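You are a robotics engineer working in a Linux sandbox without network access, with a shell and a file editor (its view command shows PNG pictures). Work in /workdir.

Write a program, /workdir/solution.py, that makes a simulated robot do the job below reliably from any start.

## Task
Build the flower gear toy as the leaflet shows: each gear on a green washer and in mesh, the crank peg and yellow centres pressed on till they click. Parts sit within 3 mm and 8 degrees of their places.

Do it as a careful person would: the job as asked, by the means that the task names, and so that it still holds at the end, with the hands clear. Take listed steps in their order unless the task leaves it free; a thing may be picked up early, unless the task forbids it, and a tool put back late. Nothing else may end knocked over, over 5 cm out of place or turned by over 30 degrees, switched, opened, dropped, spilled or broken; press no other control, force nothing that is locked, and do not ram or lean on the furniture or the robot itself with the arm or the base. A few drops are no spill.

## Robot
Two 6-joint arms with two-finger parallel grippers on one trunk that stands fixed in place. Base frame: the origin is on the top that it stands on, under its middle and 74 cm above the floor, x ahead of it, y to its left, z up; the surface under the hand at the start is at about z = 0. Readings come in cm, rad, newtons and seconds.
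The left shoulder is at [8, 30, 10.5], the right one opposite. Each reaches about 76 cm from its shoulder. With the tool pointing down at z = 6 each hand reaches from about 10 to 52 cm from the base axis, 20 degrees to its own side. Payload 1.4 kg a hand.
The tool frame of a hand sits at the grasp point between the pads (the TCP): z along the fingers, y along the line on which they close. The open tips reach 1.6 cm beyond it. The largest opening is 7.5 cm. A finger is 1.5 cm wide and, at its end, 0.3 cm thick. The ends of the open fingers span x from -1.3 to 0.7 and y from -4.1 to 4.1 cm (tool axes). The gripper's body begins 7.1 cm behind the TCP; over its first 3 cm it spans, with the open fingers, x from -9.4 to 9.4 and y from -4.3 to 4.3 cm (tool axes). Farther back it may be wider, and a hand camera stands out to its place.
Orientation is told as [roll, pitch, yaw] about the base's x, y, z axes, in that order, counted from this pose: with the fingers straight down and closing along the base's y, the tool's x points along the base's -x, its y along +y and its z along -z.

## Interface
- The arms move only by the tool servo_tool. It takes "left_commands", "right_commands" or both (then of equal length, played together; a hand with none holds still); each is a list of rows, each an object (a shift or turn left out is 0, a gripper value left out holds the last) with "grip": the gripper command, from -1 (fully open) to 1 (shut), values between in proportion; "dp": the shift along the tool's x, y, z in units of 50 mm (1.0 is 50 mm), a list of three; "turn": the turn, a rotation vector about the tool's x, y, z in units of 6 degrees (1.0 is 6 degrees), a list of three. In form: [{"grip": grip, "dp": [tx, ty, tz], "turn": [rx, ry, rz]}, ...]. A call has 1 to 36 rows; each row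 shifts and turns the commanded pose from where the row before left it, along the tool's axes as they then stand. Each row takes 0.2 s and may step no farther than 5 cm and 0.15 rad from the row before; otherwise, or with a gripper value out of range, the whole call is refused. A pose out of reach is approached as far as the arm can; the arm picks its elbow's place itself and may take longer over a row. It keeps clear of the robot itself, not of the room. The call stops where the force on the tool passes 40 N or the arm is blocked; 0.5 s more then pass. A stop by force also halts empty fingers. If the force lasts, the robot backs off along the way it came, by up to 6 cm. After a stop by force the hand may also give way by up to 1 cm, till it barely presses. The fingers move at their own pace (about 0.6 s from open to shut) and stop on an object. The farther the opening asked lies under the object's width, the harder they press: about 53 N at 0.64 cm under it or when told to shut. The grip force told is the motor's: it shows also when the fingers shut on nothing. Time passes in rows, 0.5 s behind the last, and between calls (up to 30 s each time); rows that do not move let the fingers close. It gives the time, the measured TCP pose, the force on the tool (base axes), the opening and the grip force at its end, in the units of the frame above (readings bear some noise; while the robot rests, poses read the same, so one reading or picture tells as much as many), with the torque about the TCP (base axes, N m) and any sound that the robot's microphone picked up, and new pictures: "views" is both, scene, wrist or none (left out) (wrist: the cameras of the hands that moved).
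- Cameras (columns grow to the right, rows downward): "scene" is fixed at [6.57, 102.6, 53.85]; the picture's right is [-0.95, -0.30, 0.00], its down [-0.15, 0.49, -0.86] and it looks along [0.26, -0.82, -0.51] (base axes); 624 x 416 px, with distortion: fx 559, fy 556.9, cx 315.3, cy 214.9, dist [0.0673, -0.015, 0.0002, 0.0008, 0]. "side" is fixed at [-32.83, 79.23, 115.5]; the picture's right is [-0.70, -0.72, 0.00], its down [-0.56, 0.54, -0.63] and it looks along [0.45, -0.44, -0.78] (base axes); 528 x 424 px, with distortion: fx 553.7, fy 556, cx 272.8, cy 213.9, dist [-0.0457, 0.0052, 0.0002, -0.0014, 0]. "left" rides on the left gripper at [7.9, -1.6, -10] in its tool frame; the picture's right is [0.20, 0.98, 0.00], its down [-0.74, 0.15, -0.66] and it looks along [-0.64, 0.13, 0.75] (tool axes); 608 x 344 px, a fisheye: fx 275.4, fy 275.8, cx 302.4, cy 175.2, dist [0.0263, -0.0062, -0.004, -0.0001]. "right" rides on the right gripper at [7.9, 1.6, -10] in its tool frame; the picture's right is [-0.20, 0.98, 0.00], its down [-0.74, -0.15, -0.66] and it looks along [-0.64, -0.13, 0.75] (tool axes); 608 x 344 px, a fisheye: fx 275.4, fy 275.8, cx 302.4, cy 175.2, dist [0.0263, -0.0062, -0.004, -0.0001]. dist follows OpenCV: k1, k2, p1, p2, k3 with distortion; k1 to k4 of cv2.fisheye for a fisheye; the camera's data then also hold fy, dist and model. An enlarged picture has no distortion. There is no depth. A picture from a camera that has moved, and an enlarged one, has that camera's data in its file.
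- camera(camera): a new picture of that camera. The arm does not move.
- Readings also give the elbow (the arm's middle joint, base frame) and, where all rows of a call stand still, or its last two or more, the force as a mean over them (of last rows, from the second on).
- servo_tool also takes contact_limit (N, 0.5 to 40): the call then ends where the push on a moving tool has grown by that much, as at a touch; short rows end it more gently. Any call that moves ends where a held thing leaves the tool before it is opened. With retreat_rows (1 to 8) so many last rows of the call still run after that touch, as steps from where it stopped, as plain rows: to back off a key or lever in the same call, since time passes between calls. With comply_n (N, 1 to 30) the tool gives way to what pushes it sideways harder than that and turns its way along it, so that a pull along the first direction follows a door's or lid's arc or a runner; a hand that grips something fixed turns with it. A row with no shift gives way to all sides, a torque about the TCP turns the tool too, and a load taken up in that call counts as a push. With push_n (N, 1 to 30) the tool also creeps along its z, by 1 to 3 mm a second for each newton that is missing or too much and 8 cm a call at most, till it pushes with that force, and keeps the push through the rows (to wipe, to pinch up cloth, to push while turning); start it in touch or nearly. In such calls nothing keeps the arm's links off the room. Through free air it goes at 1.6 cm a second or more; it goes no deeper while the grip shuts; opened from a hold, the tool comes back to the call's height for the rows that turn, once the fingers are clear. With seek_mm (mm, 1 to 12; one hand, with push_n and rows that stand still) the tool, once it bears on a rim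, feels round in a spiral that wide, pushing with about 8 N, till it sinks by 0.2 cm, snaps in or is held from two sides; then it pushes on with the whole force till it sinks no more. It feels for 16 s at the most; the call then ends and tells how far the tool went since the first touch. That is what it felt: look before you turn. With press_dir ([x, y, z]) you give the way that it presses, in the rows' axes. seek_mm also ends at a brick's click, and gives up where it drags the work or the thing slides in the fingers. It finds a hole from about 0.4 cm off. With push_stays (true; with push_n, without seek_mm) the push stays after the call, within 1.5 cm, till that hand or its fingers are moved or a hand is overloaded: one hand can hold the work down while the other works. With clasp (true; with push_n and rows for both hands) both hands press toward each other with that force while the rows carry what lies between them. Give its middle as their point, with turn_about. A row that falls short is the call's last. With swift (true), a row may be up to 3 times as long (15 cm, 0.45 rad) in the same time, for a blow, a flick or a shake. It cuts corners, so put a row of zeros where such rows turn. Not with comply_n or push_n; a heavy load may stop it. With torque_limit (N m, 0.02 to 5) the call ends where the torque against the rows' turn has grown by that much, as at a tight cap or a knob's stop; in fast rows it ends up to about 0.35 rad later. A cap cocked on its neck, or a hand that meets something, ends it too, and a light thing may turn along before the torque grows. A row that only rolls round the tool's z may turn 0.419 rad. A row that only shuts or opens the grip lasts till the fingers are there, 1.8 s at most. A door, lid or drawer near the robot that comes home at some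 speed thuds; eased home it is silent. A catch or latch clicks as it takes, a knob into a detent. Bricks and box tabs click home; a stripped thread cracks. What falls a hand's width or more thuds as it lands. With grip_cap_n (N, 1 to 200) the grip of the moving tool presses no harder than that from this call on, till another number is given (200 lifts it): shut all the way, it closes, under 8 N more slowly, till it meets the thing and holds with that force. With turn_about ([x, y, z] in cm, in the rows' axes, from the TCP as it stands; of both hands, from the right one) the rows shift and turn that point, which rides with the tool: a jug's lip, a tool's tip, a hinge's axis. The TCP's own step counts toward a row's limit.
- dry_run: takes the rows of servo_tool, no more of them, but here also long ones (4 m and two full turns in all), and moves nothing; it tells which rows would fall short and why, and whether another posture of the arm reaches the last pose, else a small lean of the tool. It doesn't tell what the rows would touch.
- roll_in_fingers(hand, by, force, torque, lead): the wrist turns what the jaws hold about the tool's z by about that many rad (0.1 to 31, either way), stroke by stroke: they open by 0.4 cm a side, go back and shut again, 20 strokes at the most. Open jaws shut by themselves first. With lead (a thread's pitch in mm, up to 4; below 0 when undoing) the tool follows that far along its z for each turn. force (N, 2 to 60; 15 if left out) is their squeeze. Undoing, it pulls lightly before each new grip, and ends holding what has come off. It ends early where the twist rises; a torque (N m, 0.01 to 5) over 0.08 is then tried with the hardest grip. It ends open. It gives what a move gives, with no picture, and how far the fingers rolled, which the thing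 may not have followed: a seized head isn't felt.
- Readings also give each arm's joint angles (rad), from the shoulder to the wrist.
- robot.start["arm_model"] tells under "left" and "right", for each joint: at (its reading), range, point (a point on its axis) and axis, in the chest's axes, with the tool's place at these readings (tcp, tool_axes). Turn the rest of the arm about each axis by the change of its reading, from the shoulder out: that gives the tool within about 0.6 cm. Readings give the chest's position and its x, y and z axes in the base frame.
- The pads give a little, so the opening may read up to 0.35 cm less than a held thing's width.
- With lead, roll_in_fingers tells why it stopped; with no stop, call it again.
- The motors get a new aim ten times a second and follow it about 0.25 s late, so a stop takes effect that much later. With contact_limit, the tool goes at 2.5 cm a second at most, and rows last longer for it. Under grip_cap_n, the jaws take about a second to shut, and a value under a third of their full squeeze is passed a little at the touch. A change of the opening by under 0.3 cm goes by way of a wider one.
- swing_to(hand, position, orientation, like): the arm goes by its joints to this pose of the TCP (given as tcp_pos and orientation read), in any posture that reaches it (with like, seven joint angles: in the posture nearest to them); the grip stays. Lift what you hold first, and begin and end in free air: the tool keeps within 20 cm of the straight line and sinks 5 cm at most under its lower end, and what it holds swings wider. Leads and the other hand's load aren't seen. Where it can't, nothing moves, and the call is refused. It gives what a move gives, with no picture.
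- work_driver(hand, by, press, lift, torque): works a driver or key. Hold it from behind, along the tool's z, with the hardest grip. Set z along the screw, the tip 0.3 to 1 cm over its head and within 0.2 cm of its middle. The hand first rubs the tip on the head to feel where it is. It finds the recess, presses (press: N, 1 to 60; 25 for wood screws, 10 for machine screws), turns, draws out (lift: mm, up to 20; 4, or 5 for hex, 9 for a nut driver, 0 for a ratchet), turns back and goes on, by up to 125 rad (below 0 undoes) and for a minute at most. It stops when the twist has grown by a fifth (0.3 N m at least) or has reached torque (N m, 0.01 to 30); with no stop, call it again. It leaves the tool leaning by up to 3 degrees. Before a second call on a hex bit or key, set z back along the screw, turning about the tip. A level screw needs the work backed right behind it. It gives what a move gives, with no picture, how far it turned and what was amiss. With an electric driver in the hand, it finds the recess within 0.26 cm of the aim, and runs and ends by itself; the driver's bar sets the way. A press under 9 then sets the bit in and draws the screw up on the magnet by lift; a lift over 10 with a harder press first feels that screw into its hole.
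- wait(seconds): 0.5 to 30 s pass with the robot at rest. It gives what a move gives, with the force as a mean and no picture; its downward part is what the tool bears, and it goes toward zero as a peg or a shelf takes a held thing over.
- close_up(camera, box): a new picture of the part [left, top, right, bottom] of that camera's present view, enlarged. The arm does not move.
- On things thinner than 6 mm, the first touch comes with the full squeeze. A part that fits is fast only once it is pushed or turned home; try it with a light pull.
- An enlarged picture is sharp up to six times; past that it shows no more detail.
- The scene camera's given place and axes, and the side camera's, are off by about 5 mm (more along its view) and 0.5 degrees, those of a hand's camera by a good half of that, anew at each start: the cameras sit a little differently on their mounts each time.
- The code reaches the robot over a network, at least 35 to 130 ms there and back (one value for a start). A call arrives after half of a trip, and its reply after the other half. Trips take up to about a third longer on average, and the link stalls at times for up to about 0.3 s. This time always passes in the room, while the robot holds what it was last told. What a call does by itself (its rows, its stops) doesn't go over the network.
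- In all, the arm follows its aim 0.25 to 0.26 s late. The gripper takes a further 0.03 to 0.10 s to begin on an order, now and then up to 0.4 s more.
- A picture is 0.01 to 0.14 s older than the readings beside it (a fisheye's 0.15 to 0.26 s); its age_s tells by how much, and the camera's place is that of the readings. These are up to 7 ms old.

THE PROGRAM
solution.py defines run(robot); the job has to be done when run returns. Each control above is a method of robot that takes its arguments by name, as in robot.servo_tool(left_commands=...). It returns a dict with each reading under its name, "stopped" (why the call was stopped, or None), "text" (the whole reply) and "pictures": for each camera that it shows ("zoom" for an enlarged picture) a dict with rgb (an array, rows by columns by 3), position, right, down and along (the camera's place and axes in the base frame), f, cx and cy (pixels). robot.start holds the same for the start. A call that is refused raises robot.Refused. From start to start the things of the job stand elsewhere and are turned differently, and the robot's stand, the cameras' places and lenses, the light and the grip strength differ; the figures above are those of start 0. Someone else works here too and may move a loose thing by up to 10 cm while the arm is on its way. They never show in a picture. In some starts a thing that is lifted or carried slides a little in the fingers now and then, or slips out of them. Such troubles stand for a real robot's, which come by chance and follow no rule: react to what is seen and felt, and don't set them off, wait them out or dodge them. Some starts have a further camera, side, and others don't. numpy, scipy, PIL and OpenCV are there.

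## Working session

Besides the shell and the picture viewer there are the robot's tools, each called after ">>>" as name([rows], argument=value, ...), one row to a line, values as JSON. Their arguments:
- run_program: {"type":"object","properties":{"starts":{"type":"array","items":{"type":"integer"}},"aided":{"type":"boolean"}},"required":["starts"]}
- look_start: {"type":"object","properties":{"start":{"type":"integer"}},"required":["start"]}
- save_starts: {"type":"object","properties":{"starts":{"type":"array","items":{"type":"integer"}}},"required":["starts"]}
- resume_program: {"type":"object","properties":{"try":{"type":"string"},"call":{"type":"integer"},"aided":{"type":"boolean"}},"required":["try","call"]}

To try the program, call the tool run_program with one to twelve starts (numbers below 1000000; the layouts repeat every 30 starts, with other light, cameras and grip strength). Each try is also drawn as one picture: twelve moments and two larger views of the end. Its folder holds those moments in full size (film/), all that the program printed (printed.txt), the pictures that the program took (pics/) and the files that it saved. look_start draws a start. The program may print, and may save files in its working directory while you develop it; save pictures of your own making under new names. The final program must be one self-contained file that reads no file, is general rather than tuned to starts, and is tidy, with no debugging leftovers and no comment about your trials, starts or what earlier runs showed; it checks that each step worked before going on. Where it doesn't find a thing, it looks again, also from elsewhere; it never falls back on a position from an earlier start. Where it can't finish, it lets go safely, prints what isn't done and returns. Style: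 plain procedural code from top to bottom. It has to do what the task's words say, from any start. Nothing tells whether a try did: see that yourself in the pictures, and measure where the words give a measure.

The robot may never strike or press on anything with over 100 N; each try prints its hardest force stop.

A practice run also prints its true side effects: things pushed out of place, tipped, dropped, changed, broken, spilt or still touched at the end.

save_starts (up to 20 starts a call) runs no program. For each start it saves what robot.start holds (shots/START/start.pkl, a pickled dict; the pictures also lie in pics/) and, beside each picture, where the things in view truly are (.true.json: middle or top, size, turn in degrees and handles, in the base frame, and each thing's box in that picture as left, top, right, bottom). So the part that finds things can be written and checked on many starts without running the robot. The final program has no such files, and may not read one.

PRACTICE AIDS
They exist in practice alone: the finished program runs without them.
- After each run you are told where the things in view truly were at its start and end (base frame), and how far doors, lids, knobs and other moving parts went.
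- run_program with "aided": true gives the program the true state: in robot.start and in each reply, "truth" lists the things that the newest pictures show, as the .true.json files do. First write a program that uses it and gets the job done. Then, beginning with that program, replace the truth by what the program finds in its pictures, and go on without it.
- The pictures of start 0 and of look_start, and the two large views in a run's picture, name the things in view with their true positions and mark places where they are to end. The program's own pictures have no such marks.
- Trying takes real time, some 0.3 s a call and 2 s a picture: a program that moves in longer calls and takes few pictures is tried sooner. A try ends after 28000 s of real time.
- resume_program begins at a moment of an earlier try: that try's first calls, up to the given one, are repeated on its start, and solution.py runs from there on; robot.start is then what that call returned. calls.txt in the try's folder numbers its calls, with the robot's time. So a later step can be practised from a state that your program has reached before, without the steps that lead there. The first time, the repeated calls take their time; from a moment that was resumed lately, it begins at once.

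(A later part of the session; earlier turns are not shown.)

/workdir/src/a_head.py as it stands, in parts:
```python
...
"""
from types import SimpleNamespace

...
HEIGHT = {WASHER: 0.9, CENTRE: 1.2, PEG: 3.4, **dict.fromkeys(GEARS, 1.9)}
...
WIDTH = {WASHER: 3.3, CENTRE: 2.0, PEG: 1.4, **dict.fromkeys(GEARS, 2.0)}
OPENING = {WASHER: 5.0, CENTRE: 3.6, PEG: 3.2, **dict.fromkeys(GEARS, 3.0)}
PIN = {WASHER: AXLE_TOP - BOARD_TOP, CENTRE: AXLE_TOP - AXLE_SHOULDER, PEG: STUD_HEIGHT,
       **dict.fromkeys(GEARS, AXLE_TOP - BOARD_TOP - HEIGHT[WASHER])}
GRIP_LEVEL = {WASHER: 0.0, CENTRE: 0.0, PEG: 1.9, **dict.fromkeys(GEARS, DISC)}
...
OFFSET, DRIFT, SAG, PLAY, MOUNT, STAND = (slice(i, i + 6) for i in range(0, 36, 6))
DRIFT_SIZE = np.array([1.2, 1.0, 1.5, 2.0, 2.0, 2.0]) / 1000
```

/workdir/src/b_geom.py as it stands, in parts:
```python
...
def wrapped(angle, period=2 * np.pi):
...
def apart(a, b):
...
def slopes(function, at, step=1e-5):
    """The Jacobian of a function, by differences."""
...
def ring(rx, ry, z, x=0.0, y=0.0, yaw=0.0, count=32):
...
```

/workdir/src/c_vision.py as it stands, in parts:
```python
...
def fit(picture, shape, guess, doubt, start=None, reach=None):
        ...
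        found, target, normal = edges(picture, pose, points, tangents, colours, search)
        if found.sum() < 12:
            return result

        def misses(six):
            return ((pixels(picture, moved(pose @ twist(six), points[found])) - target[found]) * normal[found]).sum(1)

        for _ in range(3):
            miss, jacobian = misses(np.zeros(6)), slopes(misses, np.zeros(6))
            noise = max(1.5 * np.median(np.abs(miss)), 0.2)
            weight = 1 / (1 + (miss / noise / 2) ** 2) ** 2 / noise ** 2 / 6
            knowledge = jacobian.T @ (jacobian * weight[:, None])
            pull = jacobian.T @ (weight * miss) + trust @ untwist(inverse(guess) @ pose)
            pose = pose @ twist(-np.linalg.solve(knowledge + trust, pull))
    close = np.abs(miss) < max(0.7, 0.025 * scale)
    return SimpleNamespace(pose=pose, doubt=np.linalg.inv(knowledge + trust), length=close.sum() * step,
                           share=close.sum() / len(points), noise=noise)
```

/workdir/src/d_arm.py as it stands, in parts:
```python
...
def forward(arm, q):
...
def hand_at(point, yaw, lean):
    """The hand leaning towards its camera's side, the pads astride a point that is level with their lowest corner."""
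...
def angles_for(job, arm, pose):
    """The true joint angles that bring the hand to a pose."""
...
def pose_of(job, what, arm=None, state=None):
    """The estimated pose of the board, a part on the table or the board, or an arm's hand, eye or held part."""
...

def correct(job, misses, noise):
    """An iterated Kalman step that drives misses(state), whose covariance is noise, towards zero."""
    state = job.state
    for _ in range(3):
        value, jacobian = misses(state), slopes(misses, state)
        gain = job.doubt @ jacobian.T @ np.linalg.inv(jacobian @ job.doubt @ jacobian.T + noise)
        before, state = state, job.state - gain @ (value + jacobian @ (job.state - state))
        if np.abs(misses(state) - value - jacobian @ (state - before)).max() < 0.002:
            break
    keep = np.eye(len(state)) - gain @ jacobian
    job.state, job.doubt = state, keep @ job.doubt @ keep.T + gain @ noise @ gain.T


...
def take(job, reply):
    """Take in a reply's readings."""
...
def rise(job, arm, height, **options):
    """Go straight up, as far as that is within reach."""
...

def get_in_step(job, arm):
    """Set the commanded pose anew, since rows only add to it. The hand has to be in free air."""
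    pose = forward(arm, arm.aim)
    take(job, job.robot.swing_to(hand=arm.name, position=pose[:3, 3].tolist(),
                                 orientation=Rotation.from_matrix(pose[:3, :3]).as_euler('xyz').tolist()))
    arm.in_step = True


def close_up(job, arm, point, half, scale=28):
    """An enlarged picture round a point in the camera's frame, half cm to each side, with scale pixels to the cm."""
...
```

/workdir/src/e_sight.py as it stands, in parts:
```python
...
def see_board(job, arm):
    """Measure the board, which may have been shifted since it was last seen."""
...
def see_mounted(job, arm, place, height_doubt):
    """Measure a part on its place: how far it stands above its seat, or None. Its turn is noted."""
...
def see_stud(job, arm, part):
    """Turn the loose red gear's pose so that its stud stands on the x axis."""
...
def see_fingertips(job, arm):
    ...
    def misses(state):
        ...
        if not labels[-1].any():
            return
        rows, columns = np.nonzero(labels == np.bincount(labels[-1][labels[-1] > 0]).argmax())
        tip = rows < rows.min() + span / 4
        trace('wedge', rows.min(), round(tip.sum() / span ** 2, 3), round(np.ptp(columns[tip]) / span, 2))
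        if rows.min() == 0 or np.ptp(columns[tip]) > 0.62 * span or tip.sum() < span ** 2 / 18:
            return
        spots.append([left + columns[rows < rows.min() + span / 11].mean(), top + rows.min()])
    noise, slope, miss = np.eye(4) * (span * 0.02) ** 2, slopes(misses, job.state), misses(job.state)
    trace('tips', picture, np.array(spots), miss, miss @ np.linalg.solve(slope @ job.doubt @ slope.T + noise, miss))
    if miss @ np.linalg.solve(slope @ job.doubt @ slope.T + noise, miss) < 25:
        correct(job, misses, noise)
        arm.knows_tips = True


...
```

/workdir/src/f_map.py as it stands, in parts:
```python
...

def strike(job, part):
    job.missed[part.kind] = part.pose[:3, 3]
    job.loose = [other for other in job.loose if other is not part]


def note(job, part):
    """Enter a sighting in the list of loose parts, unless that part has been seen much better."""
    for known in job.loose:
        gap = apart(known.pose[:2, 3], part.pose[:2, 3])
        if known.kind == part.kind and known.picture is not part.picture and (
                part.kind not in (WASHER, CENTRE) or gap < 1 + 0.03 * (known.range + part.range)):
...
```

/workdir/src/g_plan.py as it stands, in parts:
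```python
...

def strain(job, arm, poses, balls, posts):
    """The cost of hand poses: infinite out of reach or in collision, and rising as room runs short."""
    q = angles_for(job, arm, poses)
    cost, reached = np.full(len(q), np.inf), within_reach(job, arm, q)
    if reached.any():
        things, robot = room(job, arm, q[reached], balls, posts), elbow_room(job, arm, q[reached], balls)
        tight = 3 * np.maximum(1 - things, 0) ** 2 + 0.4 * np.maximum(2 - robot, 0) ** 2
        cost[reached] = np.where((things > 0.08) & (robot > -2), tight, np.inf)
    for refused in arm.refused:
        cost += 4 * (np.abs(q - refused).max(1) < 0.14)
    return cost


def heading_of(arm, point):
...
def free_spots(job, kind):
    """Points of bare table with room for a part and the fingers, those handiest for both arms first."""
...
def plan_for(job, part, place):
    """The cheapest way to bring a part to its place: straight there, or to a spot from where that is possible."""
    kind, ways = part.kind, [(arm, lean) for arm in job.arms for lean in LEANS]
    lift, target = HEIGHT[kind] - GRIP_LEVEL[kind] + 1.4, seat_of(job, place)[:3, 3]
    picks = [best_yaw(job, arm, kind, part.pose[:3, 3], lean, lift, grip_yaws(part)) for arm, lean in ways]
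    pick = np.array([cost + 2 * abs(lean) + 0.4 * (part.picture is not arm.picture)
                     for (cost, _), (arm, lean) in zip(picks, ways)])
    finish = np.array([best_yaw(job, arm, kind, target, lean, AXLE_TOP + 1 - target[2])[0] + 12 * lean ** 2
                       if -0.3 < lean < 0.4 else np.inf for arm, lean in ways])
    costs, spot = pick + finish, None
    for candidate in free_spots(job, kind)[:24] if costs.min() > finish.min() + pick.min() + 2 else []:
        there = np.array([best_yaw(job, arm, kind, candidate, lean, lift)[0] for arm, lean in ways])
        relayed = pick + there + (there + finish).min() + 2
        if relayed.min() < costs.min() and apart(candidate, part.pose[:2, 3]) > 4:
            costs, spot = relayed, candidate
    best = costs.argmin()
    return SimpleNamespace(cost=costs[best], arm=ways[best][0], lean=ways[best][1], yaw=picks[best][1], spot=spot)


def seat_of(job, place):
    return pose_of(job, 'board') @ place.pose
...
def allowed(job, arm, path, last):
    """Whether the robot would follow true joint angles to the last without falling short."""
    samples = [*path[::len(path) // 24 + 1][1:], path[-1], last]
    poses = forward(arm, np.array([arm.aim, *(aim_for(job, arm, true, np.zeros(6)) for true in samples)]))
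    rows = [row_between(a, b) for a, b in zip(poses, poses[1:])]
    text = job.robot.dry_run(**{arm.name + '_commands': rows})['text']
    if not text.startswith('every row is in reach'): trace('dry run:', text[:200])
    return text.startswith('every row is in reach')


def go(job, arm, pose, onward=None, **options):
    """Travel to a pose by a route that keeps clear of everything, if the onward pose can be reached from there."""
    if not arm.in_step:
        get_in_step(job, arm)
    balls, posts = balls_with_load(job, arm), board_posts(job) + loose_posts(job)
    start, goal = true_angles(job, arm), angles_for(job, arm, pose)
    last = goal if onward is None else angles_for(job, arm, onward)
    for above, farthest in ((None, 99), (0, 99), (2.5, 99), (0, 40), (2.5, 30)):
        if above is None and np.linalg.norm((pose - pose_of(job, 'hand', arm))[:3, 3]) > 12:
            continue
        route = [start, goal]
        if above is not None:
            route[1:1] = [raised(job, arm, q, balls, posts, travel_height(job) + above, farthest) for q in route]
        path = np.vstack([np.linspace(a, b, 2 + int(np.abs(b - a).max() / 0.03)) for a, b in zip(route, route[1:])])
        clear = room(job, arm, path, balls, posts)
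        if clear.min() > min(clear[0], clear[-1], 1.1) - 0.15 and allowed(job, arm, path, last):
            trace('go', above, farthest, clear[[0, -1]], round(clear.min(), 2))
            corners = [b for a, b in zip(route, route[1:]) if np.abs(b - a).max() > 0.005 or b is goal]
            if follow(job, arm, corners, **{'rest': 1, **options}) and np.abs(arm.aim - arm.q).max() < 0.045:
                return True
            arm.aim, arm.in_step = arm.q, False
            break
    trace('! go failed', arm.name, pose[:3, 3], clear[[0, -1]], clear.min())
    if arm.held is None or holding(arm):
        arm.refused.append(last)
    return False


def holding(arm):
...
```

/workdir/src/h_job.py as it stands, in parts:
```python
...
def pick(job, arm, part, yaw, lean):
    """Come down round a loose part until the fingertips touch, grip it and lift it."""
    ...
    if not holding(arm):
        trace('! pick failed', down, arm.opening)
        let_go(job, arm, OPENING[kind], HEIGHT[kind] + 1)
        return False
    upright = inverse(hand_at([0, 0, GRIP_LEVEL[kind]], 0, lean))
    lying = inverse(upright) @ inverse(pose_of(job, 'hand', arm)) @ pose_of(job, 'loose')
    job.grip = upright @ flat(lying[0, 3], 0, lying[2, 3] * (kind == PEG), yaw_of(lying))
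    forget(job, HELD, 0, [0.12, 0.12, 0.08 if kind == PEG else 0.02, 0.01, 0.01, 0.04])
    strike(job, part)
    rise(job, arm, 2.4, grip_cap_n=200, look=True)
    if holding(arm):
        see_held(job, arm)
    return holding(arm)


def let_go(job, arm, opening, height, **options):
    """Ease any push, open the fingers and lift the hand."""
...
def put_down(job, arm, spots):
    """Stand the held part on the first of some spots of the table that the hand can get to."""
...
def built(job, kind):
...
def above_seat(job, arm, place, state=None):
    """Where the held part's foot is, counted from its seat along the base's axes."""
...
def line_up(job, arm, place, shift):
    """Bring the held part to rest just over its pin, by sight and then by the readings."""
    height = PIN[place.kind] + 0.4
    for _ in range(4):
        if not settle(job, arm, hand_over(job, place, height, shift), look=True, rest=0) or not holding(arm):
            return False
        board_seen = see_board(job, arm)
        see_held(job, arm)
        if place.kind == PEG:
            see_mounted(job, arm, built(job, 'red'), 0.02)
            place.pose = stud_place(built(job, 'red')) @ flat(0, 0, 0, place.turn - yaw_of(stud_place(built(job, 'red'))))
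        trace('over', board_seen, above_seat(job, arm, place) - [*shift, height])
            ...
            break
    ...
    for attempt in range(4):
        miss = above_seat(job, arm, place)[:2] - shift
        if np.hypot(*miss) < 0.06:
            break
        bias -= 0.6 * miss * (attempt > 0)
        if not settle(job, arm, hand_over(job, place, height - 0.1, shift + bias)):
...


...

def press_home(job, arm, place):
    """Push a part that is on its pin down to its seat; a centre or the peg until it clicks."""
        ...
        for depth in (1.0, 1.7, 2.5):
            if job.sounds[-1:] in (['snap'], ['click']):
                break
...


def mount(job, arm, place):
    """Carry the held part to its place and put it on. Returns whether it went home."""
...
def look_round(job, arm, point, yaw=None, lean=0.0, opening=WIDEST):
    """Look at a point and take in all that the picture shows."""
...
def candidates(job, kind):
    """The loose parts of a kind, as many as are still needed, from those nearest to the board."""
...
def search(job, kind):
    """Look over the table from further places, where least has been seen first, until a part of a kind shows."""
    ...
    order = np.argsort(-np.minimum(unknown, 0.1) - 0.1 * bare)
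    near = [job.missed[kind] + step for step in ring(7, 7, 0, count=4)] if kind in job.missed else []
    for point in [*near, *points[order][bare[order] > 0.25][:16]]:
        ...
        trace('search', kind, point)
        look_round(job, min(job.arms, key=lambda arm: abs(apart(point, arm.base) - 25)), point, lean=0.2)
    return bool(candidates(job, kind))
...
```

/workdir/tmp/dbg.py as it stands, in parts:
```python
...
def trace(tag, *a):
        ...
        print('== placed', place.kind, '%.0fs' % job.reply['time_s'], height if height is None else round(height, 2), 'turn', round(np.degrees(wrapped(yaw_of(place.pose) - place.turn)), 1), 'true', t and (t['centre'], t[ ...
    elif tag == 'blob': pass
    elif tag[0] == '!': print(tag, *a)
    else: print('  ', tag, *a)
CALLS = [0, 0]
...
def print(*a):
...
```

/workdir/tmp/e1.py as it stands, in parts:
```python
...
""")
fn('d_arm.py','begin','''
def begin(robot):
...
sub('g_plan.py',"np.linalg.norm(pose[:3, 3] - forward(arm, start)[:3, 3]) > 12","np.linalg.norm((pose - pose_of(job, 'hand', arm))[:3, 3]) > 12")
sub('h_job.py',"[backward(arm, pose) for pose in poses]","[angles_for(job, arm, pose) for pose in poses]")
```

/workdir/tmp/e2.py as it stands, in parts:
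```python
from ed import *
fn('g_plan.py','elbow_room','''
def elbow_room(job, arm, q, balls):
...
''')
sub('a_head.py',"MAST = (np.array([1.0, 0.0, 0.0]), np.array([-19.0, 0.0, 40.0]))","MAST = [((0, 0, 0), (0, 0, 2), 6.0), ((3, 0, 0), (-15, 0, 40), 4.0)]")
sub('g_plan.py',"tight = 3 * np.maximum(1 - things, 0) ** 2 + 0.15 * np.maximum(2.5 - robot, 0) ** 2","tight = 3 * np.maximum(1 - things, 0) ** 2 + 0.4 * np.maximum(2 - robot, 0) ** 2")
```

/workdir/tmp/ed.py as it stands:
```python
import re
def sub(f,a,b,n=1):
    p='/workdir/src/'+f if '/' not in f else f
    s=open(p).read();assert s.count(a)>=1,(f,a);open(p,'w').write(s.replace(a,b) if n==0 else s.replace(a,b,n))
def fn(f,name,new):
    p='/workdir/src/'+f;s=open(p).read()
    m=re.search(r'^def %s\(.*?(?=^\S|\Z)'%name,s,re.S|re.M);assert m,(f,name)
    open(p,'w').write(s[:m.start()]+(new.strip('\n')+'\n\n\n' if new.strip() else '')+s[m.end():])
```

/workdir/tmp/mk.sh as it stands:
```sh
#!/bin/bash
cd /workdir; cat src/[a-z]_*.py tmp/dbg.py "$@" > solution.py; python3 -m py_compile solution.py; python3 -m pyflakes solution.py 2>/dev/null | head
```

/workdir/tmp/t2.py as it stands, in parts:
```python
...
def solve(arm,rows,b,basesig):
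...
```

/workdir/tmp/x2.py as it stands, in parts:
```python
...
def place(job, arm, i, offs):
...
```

```bash
cd /workdir/tmp; cat > e3.py <<'E'
from ed import *
fn('d_arm.py','get_in_step','''
def get_in_step(job, arm):
    """Set the commanded pose anew, since rows only add to it. The hand has to be in free air."""
    pose = forward(arm, arm.aim)
    with suppress(job.robot.Refused):
        take(job, job.robot.swing_to(hand=arm.name, position=pose[:3, 3].tolist(),
                                     orientation=Rotation.from_matrix(pose[:3, :3]).as_euler('xyz').tolist()))
        arm.in_step = True
''')
sub('a_head.py',"from types import SimpleNamespace","from contextlib import suppress\nfrom types import SimpleNamespace")
sub('g_plan.py',"""    text = job.robot.dry_run(**{arm.name + '_commands': rows})['text']
    if not text.startswith('every row is in reach'): trace('dry run:', text[:200])
    return text.startswith('every row is in reach')
""","""    with suppress(job.robot.Refused):
        text = job.robot.dry_run(**{arm.name + '_commands': rows})['text']
        trace('dry run', text)
        return text.startswith('every row is in reach')
    return False
""")
sub('/workdir/tmp/dbg.py',"    elif tag == 'blob': pass","    elif tag == 'blob': pass\n    elif tag == 'dry run':\n        if not a[0].startswith('every'): print('   dry run', a[0][:170])")
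fn('f_map.py','strike','''
def strike(job, part):
    job.loose = [other for other in job.loose if other is not part]


def miss(job, part):
    """Strike a part that is not where it was; a search for its kind will begin there."""
    job.missed[part.kind] = part.pose[:3, 3] * [1, 1, 0]
    strike(job, part)
''')
sub('f_map.py',"""            strike(job, part)
    for kind""","""            miss(job, part)
    for kind""")
sub('e_sight.py',"""    noise, slope, miss = np.eye(4) * (span * 0.02) ** 2, slopes(misses, job.state), misses(job.state)
    trace('tips', picture, np.array(spots), miss, miss @ np.linalg.solve(slope @ job.doubt @ slope.T + noise, miss))
    if miss @ np.linalg.solve(slope @ job.doubt @ slope.T + noise, miss) < 25:""","""    noise, slope, off = np.eye(4) * (span * 0.02) ** 2, slopes(misses, job.state), misses(job.state)
    trace('tips', picture, np.array(spots), off, off @ np.linalg.solve(slope @ job.doubt @ slope.T + noise, off))
    if off @ np.linalg.solve(slope @ job.doubt @ slope.T + noise, off) < 25:""")
sub('c_vision.py',"""            miss, jacobian = misses(np.zeros(6)), slopes(misses, np.zeros(6))
            noise = max(1.5 * np.median(np.abs(miss)), 0.2)
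            weight = 1 / (1 + (miss / noise / 2) ** 2) ** 2 / noise ** 2 / 6""","""            off, jacobian = misses(np.zeros(6)), slopes(misses, np.zeros(6))
            noise = max(1.5 * np.median(np.abs(off)), 0.2)
            weight = 1 / (1 + (off / noise / 2) ** 2) ** 2 / noise ** 2 / 6""")
sub('c_vision.py',"(weight * miss)","(weight * off)")
sub('c_vision.py',"np.abs(miss) < max","np.abs(off) < max")
sub('h_job.py',"""        miss = above_seat(job, arm, place)[:2] - shift
        if np.hypot(*miss) < 0.06:
            break
        bias -= 0.6 * miss * (attempt > 0)""","""        off = above_seat(job, arm, place)[:2] - shift
        if np.hypot(*off) < 0.06:
            break
        bias -= 0.6 * off * (attempt > 0)""")
sub('h_job.py',"near = [job.missed[kind] + step for step in ring(7, 7, 0, count=4)] if kind in job.missed else []","near = job.missed.pop(kind) + ring(7, 7, 0, count=4) if kind in job.missed else []")
sub('g_plan.py',"""    best = costs.argmin()
    return""","""    best = costs.argmin()
    if costs[best] == np.inf:
        arm = handiest(job, part.pose[:3, 3])
        return SimpleNamespace(cost=np.inf, arm=arm, lean=0.2, yaw=heading_of(arm, part.pose[:3, 3]), spot=None)
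    return""")
sub('g_plan.py',"def strain(",'''def handiest(job, point):
    return min(job.arms, key=lambda arm: abs(apart(point, arm.base) - 28))


def strain(''')
sub('h_job.py',"min(job.arms, key=lambda arm: abs(apart(point, arm.base) - 25))","handiest(job, point)")
sub('d_arm.py',"def correct(",'''def lose_trust(job, arm):
    """Allow for a larger drift of an arm's joints than was thought."""
    drift = np.arange(len(job.state))[arm.terms][DRIFT]
    job.doubt[drift, drift] += (3 * DRIFT_SIZE) ** 2


def correct(''')
fn('h_job.py','bring','''
def fetch(job, place):
    """Find a part for a place and pick it up, planning anew whenever a step fails. Returns the plan, or None."""
    kind, out_of_reach = place.kind, 0
    for _ in range(30):
        if out_of_reach > 3 or not candidates(job, kind) and not search(job, kind):
            break
        part = max(candidates(job, kind), key=lambda part: (any(in_sight(arm, part) for arm in job.arms), part.pose[1, 3]))
        plan = plan_for(job, part, place)
        arm, grip = plan.arm, hand_at(part.pose[:3, 3] + [0, 0, GRIP_LEVEL[kind]], plan.yaw, plan.lean)
        trace('plan', kind, part.pose[:2, 3], arm.name, round(plan.cost, 1), 'lean', round(np.degrees(plan.lean)), 'yaw', round(np.degrees(wrapped(plan.yaw - heading_of(arm, part.pose[:3, 3])))), plan.spot)
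        if not in_sight(arm, part):
            arm.aimed = part
            if not look_round(job, arm, part.pose[:3, 3], plan.yaw, plan.lean, OPENING[kind]):
                arm.refused.append(angles_for(job, arm, grip))
            elif not in_sight(arm, part):
                arm.refused.append(angles_for(job, arm, grip))
                miss(job, part)
            elif kind == 'red':
                see_stud(job, arm, part)
        elif plan.cost == np.inf:
            out_of_reach += 1
            miss(job, part)
        elif pick(job, arm, part, plan.yaw, plan.lean):
            return plan
        elif arm.held is None:
            arm.refused.append(angles_for(job, arm, grip))
            lose_trust(job, arm)
        else:
            look_for_lost(job, arm)
    return None


def in_sight(arm, part):
    return arm.aimed is part and part.picture is arm.picture


def look_for_lost(job, arm):
    """Open a hand whose part has slipped out, and look below it."""
    trace('!! lost', arm.held, job.reply['time_s'], job.reply['stopped'], arm.opening)
    below = job.missed[arm.held] = pose_of(job, 'held', arm)[:3, 3] * [1, 1, 0]
    let_go(job, arm, OPENING[arm.held], 1.5)
    look_round(job, arm, below)


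def height_on(job, arm, place):
    """How far the part that was just let go stands above its seat; None if it does not show there."""
    point = seat_of(job, place)[:3, 3]
    see_board(job, arm)
    heights = [see_mounted(job, arm, place, 0.5)]
    for turn in (0, 0.8, -0.8):
        if heights[-1] is None or heights[-1] > 0.4:
            if look_round(job, arm, point, heading_of(arm, point) + turn):
                heights.append(see_mounted(job, arm, place, 0.5))
    return min((height for height in heights if height is not None), default=None)


def bring(job, place):
    """Fetch a part and put it on its place, beginning anew whenever that fails."""
    kind = place.kind
    for _ in range(8):
        plan = fetch(job, place)
        if plan is None:
            break
        arm = plan.arm
        if plan.spot is None and mount(job, arm, place):
            let_go(job, arm, WIDTH[kind] + 1.0, max(HEIGHT[kind] - GRIP_LEVEL[kind], PIN[kind]) + 0.9, look=True)
            job.built.append(place)
            height = height_on(job, arm, place)
            trace('placed', job, place, height)
            if height is not None:
                return True
            job.built.pop()
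            job.missed[kind] = seat_of(job, place)[:3, 3] * [1, 1, 0]
        elif holding(arm):
            rise(job, arm, 1.5)
            put_down(job, arm, [*([] if plan.spot is None else [plan.spot]), *free_spots(job, kind)])
        if arm.held is not None:
            look_for_lost(job, arm)
    return False
''')
E
python3 e3.py; cd ..; tmp/mk.sh; grep -n "mounted green" -B6 runs/022_start0/log.txt | grep -B8 "placed green.*None" | head; grep -B12 "placed green .* None" runs/022_start0/log.txt | cut -c1-200
```

```text
   over True [ 0.04 -0.01  0.16]
      . 161s c85 l lag [  5   7   9 -17   2  -8] w 3.15 F [ 1. -0.  1.]
   sunk [-0.12  0.07  2.21] pin 3.44
      . 163s c86 l lag [  3  14  19 -30   5  -8] w 3.15 F [ 1. -2.  6.]
   down -0.35 [-0.07  0.08  0.04]
      . 164s c87 l lag [  5  13   6 -10   8   5] w 3.15 F [-0. -2.  3.]
      . 166s c88 l lag [ 5 13  8 -8 15  0] w 4.22 F [-0. -1.  3.]
      . 168s c89 l lag [  0 -16 -18  17   2  -1] w 4.28 F [ 1. -0. -2.]
   board 0.65 0.63 [-0.   -0.25  0.  ]
  #30 sight board len 87.5 share 0.75 noise 0.20 d [ 0.41 -0.58 -0.68] [-0.12 -0.02  0.01]
   located green mounted 0.74 [0.06 0.06 0.  ]
  #31 sight green len 2.1 share 0.17 noise 0.33 d [ 0.46  0.17 -0.55] [ 0.37  0.71 -0.55]
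== placed green 168s None turn 0.0 true ([40.4, 24.4, 2.8], 0, 172.0)
```

```bash
cd /workdir/tmp; cat > e4.py <<'E'
from ed import *
sub('h_job.py',"            if height is not None:\n                return True","            if height is not None or clicked(job):\n                return True")
sub('h_job.py',"job.sounds[-1:] in (['snap'], ['click'])","clicked(job)",0)
sub('h_job.py',"def press_home(",'''def clicked(job):
    return job.sounds[-1:] in (['snap'], ['click'])


def press_home(''')
E
python3 e4.py; cd ..; tmp/mk.sh
```

```text
(no output)
```

>>> run_program(starts=[4,7,17,19,36,38,40,41], aided=true)

```text
start 4: the program ran to its end; ended at 767 s after 446 calls; force stops 0; side effects: none; picture: runs/025_start4/film.png
truly, at the start (base frame, cm): gear board middle [32.0, 6.0, 2.9], turned -90.0 degrees; leaf washer middle [16.8, -0.9, 0.5], turned -60.0 degrees; petal gear middle [26.8, 46.1, 1.0], turned -119.0 degrees; leaf washer middle [29.2, -19.7, 0.5], turned -74.0 degrees; petal gear middle [15.8, 10.3, 1.0], turned -28.0 degrees; leaf washer middle [47.6, -18.0, 0.5], turned -143.0 degrees; petal gear middle [44.3, 24.1, 1.0], turned 172.0 degrees; leaf washer middle [32.1, -32.7, 0.5], turned 141.0 degrees; petal gear middle [46.4, 8.9, 1.0], turned 168.0 degrees; leaf washer middle [6.9, -15.1, 0.5], turned 154.0 degrees; petal gear middle [19.6, 28.1, 1.0], turned 46.0 degrees; flower centre middle [34.3, -26.0, 0.6], turned 149.0 degrees; flower centre middle [42.1, -0.4, 0.6], turned -68.0 degrees; flower centre middle [39.1, -16.7, 0.6], turned -129.0 degrees; flower centre middle [45.9, -10.6, 0.6], turned 10.0 degrees; flower centre middle [29.9, -13.0, 0.6], turned 129.0 degrees
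truly, at the end (base frame, cm): gear board middle [32.0, 6.0, 2.9], turned -90.0 degrees; leaf washer middle [31.7, 14.0, 2.7], turned -14.0 degrees; petal gear middle [31.6, 14.0, 4.1], turned -173.0 degrees; leaf washer middle [34.2, 2.4, 2.8], turned 18.0 degrees; petal gear middle [34.2, 9.7, 4.2], turned 2.0 degrees; leaf washer middle [31.4, 6.0, 2.8], turned -106.0 degrees; petal gear middle [31.5, 6.1, 4.2], turned 145.0 degrees; leaf washer middle [31.5, -2.0, 2.8], turned -151.0 degrees; petal gear middle [34.1, 2.4, 4.2], turned 125.0 degrees; leaf washer middle [34.2, 9.6, 2.8], turned -125.0 degrees; petal gear middle [31.5, -2.0, 4.2], turned -88.0 degrees; flower centre middle [31.6, -2.0, 5.8], turned -172.0 degrees; flower centre middle [31.6, 14.0, 5.8], turned -104.0 degrees; flower centre middle [34.1, 2.4, 5.8], turned -168.0 degrees; flower centre middle [34.3, 9.7, 5.8], turned 76.0 degrees; flower centre middle [31.4, 6.1, 5.8], turned 71.0 degrees
Done

start 7: the program ran to its end; ended at 692 s after 401 calls; force stops 0; side effects: none; picture: runs/025_start7/film.png
truly, at the start (base frame, cm): gear board middle [33.8, 23.4, 2.9], turned -2.0 degrees; leaf washer middle [14.9, 11.4, 0.5], turned 173.0 degrees; petal gear middle [39.3, 59.7, 1.0], turned 164.0 degrees; leaf washer middle [47.1, 12.5, 0.5], turned 82.0 degrees; petal gear middle [25.0, 39.0, 1.0], turned 5.0 degrees; leaf washer middle [25.2, -5.0, 0.5], turned 165.0 degrees; petal gear middle [44.7, 35.5, 1.0], turned 99.0 degrees; leaf washer middle [44.3, -12.1, 0.5], turned -109.0 degrees; petal gear middle [17.8, 60.3, 1.0], turned 60.0 degrees; leaf washer middle [33.5, 0.9, 0.5], turned 130.0 degrees; petal gear middle [11.8, 47.3, 1.0], turned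 -129.0 degrees; flower centre middle [15.8, 28.9, 0.6], turned 77.0 degrees; flower centre middle [9.4, -1.0, 0.6], turned 143.0 degrees; flower centre middle [14.8, 3.4, 0.6], turned 62.0 degrees; flower centre middle [47.6, 3.7, 0.6], turned 40.0 degrees; flower centre middle [21.5, 8.6, 0.6], turned -169.0 degrees
truly, at the end (base frame, cm): gear board middle [33.8, 23.4, 2.9], turned -2.0 degrees; leaf washer middle [37.4, 25.3, 2.8], turned -132.0 degrees; petal gear middle [25.8, 23.1, 4.1], turned 128.0 degrees; leaf washer middle [30.2, 25.8, 2.8], turned 116.0 degrees; petal gear middle [30.2, 25.7, 4.2], turned -50.0 degrees; leaf washer middle [33.6, 22.7, 2.8], turned -130.0 degrees; petal gear middle [33.7, 22.8, 4.2], turned 58.0 degrees; leaf washer middle [41.9, 22.6, 2.8], turned -32.0 degrees; petal gear middle [37.5, 25.4, 4.2], turned -16.0 degrees; leaf washer middle [25.8, 23.2, 2.7], turned 144.0 degrees; petal gear middle [41.8, 22.7, 4.2], turned 125.0 degrees; flower centre middle [30.2, 25.7, 5.8], turned 23.0 degrees; flower centre middle [41.8, 22.7, 5.8], turned -168.0 degrees; flower centre middle [33.7, 22.8, 5.8], turned 120.0 degrees; flower centre middle [25.8, 23.1, 5.8], turned 111.0 degrees; flower centre middle [37.5, 25.4, 5.8], turned -120.0 degrees
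Done

start 17: the program ran to its end; ended at 740 s after 423 calls; force stops 0; side effects: none; picture: runs/025_start17/film.png
truly, at the start (base frame, cm): gear board middle [35.2, 22.6, 2.9], turned 92.0 degrees; leaf washer middle [2.5, -13.0, 0.5], turned -114.0 degrees; petal gear middle [44.5, 58.2, 1.0], turned 25.0 degrees; leaf washer middle [24.3, -15.2, 0.5], turned -167.0 degrees; petal gear middle [27.2, 64.4, 1.0], turned 124.0 degrees; leaf washer middle [19.2, 15.0, 0.5], turned -113.0 degrees; petal gear middle [20.7, 47.8, 1.0], turned 146.0 degrees; leaf washer middle [36.1, 4.4, 0.5], turned -116.0 degrees; petal gear middle [21.0, 30.5, 1.0], turned -123.0 degrees; leaf washer middle [43.6, -16.2, 0.5], turned -50.0 degrees; petal gear middle [4.4, 46.3, 1.0], turned 140.0 degrees; flower centre middle [9.5, 0.4, 0.6], turned 176.0 degrees; flower centre middle [16.7, 22.6, 0.6], turned 92.0 degrees; flower centre middle [47.7, 2.7, 0.6], turned 5.0 degrees; flower centre middle [13.3, 14.6, 0.6], turned -5.0 degrees; flower centre middle [26.7, 5.8, 0.6], turned 19.0 degrees
truly, at the end (base frame, cm): gear board middle [33.7, 29.5, 2.9], turned 93.0 degrees; leaf washer middle [34.5, 29.5, 2.8], turned 7.0 degrees; petal gear middle [34.5, 21.6, 4.1], turned -30.0 degrees; leaf washer middle [31.6, 25.7, 2.8], turned 172.0 degrees; petal gear middle [31.7, 25.8, 4.2], turned 65.0 degrees; leaf washer middle [33.9, 37.5, 2.8], turned -39.0 degrees; petal gear middle [34.3, 29.5, 4.2], turned 101.0 degrees; leaf washer middle [31.5, 33.0, 2.8], turned -72.0 degrees; petal gear middle [31.5, 33.1, 4.2], turned -174.0 degrees; leaf washer middle [34.7, 21.5, 2.7], turned 2.0 degrees; petal gear middle [33.8, 37.5, 4.2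], turned 87.0 degrees; flower centre middle [34.6, 21.6, 5.8], turned -159.0 degrees; flower centre middle [33.8, 37.6, 5.8], turned 85.0 degrees; flower centre middle [31.7, 25.7, 5.8], turned 28.0 degrees; flower centre middle [31.5, 33.1, 5.8], turned 45.0 degrees; flower centre middle [34.3, 29.5, 5.8], turned 68.0 degrees
Done

start 19: the program ran to its end; ended at 1002 s after 782 calls; force stops 0; side effects: none; picture: runs/025_start19/film.png
truly, at the start (base frame, cm): gear board middle [24.9, 7.5, 2.9], turned -140.0 degrees; leaf washer middle [46.0, 10.4, 0.5], turned 29.0 degrees; petal gear middle [49.1, 39.2, 1.0], turned 90.0 degrees; leaf washer middle [32.6, -1.1, 0.5], turned 61.0 degrees; petal gear middle [35.6, 23.0, 1.0], turned -73.0 degrees; leaf washer middle [-3.9, -21.8, 0.5], turned -37.0 degrees; petal gear middle [49.7, 17.0, 1.0], turned -162.0 degrees; leaf washer middle [16.7, -20.5, 0.5], turned -89.0 degrees; petal gear middle [24.4, 35.5, 1.0], turned 128.0 degrees; leaf washer middle [4.4, -10.2, 0.5], turned -31.0 degrees; petal gear middle [17.2, 20.7, 1.0], turned -135.0 degrees; flower centre middle [11.1, -5.6, 0.6], turned 95.0 degrees; flower centre middle [7.3, 6.4, 0.6], turned -148.0 degrees; flower centre middle [26.7, -25.0, 0.6], turned -74.0 degrees; flower centre middle [-9.1, 16.9, 0.6], turned -67.0 degrees; flower centre middle [10.6, -12.1, 0.6], turned 16.0 degrees
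truly, at the end (base frame, cm): gear board middle [25.0, 7.5, 2.9], turned -140.0 degrees; leaf washer middle [30.9, 12.9, 2.7], turned -68.0 degrees; petal gear middle [30.8, 13.0, 4.1], turned 12.0 degrees; leaf washer middle [29.3, 8.2, 2.8], turned 46.0 degrees; petal gear middle [29.2, 8.1, 4.2], turned -88.0 degrees; leaf washer middle [18.6, 2.8, 2.8], turned 14.0 degrees; petal gear middle [24.7, 8.0, 4.2], turned -124.0 degrees; leaf washer middle [23.6, 3.6, 2.8], turned -28.0 degrees; petal gear middle [23.5, 3.6, 4.2], turned 33.0 degrees; leaf washer middle [24.7, 8.1, 2.8], turned 60.0 degrees; petal gear middle [18.5, 2.8, 4.2], turned 159.0 degrees; flower centre middle [24.6, 8.0, 5.8], turned 125.0 degrees; flower centre middle [29.2, 8.1, 5.8], turned -136.0 degrees; flower centre middle [18.5, 2.7, 5.8], turned 8.0 degrees; flower centre middle [30.8, 13.0, 5.8], turned 38.0 degrees; flower centre middle [23.5, 3.6, 5.8], turned 27.0 degrees
!! stopped 319.5 c247 stopped in row 16 (right hand): the arm was blocked; the commanded pose is now the measured one green
!! stopped 322.3 c250 stopped in row 6 (right hand): the arm was blocked (forearm on the robot's body); the commanded pose is now th green
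Done

start 36: the program ran to its end; ended at 723 s after 431 calls; force stops 0; side effects: none; picture: runs/025_start36/film.png
truly, at the start (base frame, cm): gear board middle [32.0, 16.0, 2.9], turned -90.0 degrees; leaf washer middle [32.6, -5.8, 0.5], turned -39.0 degrees; petal gear middle [32.7, 45.4, 1.0], turned -78.0 degrees; leaf washer middle [36.7, -14.0, 0.5], turned 26.0 degrees; petal gear middle [23.5, 37.2, 1.0], turned -115.0 degrees; leaf washer middle [18.5, -9.9, 0.5], turned -14.0 degrees; petal gear middle [45.8, 26.7, 1.0], turned -81.0 degrees; leaf washer middle [45.5, 3.4, 0.5], turned 127.0 degrees; petal gear middle [14.0, 18.8, 1.0], turned -73.0 degrees; leaf washer middle [18.0, -18.3, 0.5], turned 14.0 degrees; petal gear middle [44.6, 46.8, 1.0], turned -160.0 degrees; flower centre middle [27.2, -17.9, 0.6], turned -50.0 degrees; flower centre middle [20.7, 12.5, 0.6], turned 145.0 degrees; flower centre middle [42.8, -19.0, 0.6], turned -10.0 degrees; flower centre middle [16.4, 12.9, 0.6], turned -81.0 degrees; flower centre middle [43.3, 15.7, 0.6], turned 87.0 degrees
truly, at the end (base frame, cm): gear board middle [32.0, 16.0, 2.9], turned -90.0 degrees; leaf washer middle [34.4, 19.7, 2.8], turned -3.0 degrees; petal gear middle [31.6, 24.1, 4.1], turned -157.0 degrees; leaf washer middle [34.2, 12.5, 2.8], turned 58.0 degrees; petal gear middle [34.2, 19.7, 4.2], turned -156.0 degrees; leaf washer middle [31.5, 16.2, 2.8], turned 66.0 degrees; petal gear middle [31.4, 16.1, 4.2], turned -159.0 degrees; leaf washer middle [31.5, 24.0, 2.7], turned -139.0 degrees; petal gear middle [34.1, 12.4, 4.2], turned -80.0 degrees; petal gear middle [31.6, 8.0, 4.2], turned 138.0 degrees; flower centre middle [34.1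, 12.4, 5.8], turned -8.0 degrees; flower centre middle [31.4, 16.1, 5.8], turned 174.0 degrees; flower centre middle [31.6, 8.0, 5.8], turned 33.0 degrees; flower centre middle [34.2, 19.7, 5.8], turned -59.0 degrees; flower centre middle [31.5, 24.0, 5.8], turned 126.0 degrees; crank peg middle [29.7, 23.3, 5.7], turned -130.0 degrees
Done

start 38: the program ran to its end; ended at 869 s after 391 calls; force stops 0; side effects: none; picture: runs/025_start38/film.png
truly, at the start (base frame, cm): gear board middle [28.9, 3.8, 2.9], turned -87.0 degrees; leaf washer middle [52.4, -12.7, 0.5], turned 63.0 degrees; petal gear middle [44.5, 31.7, 1.0], turned 107.0 degrees; leaf washer middle [43.3, 14.8, 0.5], turned -19.0 degrees; petal gear middle [33.8, 42.6, 1.0], turned 68.0 degrees; leaf washer middle [28.3, -23.4, 0.5], turned 11.0 degrees; petal gear middle [25.7, 29.4, 1.0], turned 37.0 degrees; leaf washer middle [17.4, -9.1, 0.5], turned 77.0 degrees; petal gear middle [42.4, 21.5, 1.0], turned 159.0 degrees; leaf washer middle [46.8, -24.5, 0.5], turned 98.0 degrees; petal gear middle [4.9, 11.7, 1.0], turned 52.0 degrees; flower centre middle [40.1, -3.1, 0.6], turned 119.0 degrees; flower centre middle [33.7, -23.7, 0.6], turned -128.0 degrees; flower centre middle [27.4, -13.0, 0.6], turned 135.0 degrees; flower centre middle [15.8, -28.9, 0.6], turned -170.0 degrees; flower centre middle [47.6, -2.9, 0.6], turned -23.0 degrees
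truly, at the end (base frame, cm): gear board middle [28.9, 3.8, 2.9], turned -87.0 degrees; leaf washer middle [28.3, 3.9, 2.8], turned 146.0 degrees; petal gear middle [28.1, 11.7, 4.1], turned 126.0 degrees; leaf washer middle [28.2, 11.7, 2.7], turned -21.0 degrees; petal gear middle [31.0, 7.6, 4.2], turned 12.0 degrees; leaf washer middle [31.2, 0.4, 2.8], turned 72.0 degrees; petal gear middle [28.3, 3.8, 4.2], turned -3.0 degrees; leaf washer middle [30.9, 7.7, 2.8], turned 118.0 degrees; petal gear middle [31.1, 0.2, 4.2], turned 134.0 degrees; leaf washer middle [28.8, -4.2, 2.8], turned 138.0 degrees; petal gear middle [28.8, -4.2, 4.2], turned -61.0 degrees; flower centre middle [40.1, -3.1, 0.6], turned 119.0 degrees; flower centre middle [33.7, -23.7, 0.6], turned -128.0 degrees; flower centre middle [27.4, -13.0, 0.6], turned 135.0 degrees; flower centre middle [15.8, -28.9, 0.6], turned -170.0 degrees; flower centre middle [47.6, -2.9, 0.6], turned -23.0 degrees
!! cut off

start 40: the program ran to its end; ended at 879 s after 578 calls; force stops 0; side effects: none; picture: runs/025_start40/film.png
truly, at the start (base frame, cm): gear board middle [22.0, 1.0, 2.9], turned -90.0 degrees; leaf washer middle [13.7, -24.9, 0.5], turned -7.0 degrees; petal gear middle [16.4, 25.0, 1.0], turned 72.0 degrees; leaf washer middle [8.8, 2.9, 0.5], turned -80.0 degrees; petal gear middle [26.7, 35.9, 1.0], turned -14.0 degrees; leaf washer middle [1.7, -17.6, 0.5], turned -155.0 degrees; petal gear middle [7.0, 13.0, 1.0], turned -164.0 degrees; leaf washer middle [9.2, -15.9, 0.5], turned 147.0 degrees; petal gear middle [34.8, 7.6, 1.0], turned 104.0 degrees; leaf washer middle [19.0, -17.9, 0.5], turned 8.0 degrees; petal gear middle [33.6, 19.9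, 1.0], turned 14.0 degrees; flower centre middle [16.7, -33.4, 0.6], turned -128.0 degrees; flower centre middle [28.3, -20.9, 0.6], turned 16.0 degrees; flower centre middle [33.8, -33.7, 0.6], turned -87.0 degrees; flower centre middle [38.9, -24.7, 0.6], turned 116.0 degrees; flower centre middle [10.4, -9.0, 0.6], turned 55.0 degrees
truly, at the end (base frame, cm): gear board middle [22.0, 1.0, 2.9], turned -90.0 degrees; leaf washer middle [21.5, 1.2, 2.8], turned 10.0 degrees; petal gear middle [21.5, 9.0, 4.1], turned 91.0 degrees; leaf washer middle [21.5, -7.1, 2.8], turned -106.0 degrees; petal gear middle [24.2, 4.7, 4.2], turned -80.0 degrees; leaf washer middle [24.1, -2.5, 2.8], turned 69.0 degrees; petal gear middle [21.4, 1.1, 4.2], turned 174.0 degrees; leaf washer middle [21.4, 9.1, 2.7], turned 179.0 degrees; petal gear middle [24.1, -2.6, 4.2], turned 88.0 degrees; leaf washer middle [24.3, 4.8, 2.8], turned 45.0 degrees; petal gear middle [21.6, -7.0, 4.2], turned -93.0 degrees; flower centre middle [24.1, -2.6, 5.8], turned -13.0 degrees; flower centre middle [24.2, 4.7, 5.8], turned 54.0 degrees; flower centre middle [21.5, -7.0, 5.8], turned -20.0 degrees; flower centre middle [21.4, 1.1, 5.8], turned -147.0 degrees; flower centre middle [21.5, 9.0, 5.8], turned 58.0 degrees
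Done

start 41: the program ran to its end; ended at 778 s after 447 calls; force stops 0; side effects: none; picture: runs/025_start41/film.png
truly, at the start (base frame, cm): gear board middle [32.6, -5.5, 2.9], turned -86.0 degrees; leaf washer middle [45.0, 1.6, 0.5], turned 88.0 degrees; petal gear middle [41.3, 36.0, 1.0], turned 0.0 degrees; leaf washer middle [44.4, -23.4, 0.5], turned 160.0 degrees; petal gear middle [28.6, 14.2, 1.0], turned -10.0 degrees; leaf washer middle [28.3, -28.0, 0.5], turned -113.0 degrees; petal gear middle [37.1, 20.3, 1.0], turned 167.0 degrees; leaf washer middle [13.8, -25.4, 0.5], turned 5.0 degrees; petal gear middle [47.1, 23.5, 1.0], turned 75.0 degrees; leaf washer middle [48.7, -6.4, 0.5], turned -15.0 degrees; petal gear middle [12.0, 4.6, 1.0], turned -141.0 degrees; flower centre middle [31.3, -41.3, 0.6], turned 41.0 degrees; flower centre middle [45.1, -32.0, 0.6], turned -68.0 degrees; flower centre middle [34.2, -28.2, 0.6], turned 15.0 degrees; flower centre middle [18.9, -23.1, 0.6], turned -13.0 degrees; flower centre middle [17.8, -15.0, 0.6], turned 19.0 degrees
truly, at the end (base frame, cm): gear board middle [32.6, -5.5, 2.9], turned -86.0 degrees; leaf washer middle [31.6, 2.5, 2.7], turned 79.0 degrees; petal gear middle [31.5, 2.4, 4.1], turned -69.0 degrees; leaf washer middle [31.9, -5.5, 2.8], turned -154.0 degrees; petal gear middle [34.6, -1.7, 4.2], turned -15.0 degrees; leaf washer middle [32.7, -13.6, 2.8], turned -94.0 degrees; petal gear middle [32.0, -5.5, 4.2], turned 129.0 degrees; leaf washer middle [35.0, -9.0, 2.8], turned -8.0 degrees; petal gear middle [34.9, -9.0, 4.2], turned 15.0 degrees; leaf washer middle [34.7, -1.7, 2.8], turned -10.0 degrees; petal gear middle [32.7, -13.5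, 4.2], turned 169.0 degrees; flower centre middle [32.7, -13.5, 5.8], turned 98.0 degrees; flower centre middle [35.0, -9.0, 5.8], turned -31.0 degrees; flower centre middle [32.0, -5.5, 5.8], turned 61.0 degrees; flower centre middle [34.5, -1.7, 5.8], turned -20.0 degrees; flower centre middle [31.5, 2.4, 5.8], turned 89.0 degrees
Done
```

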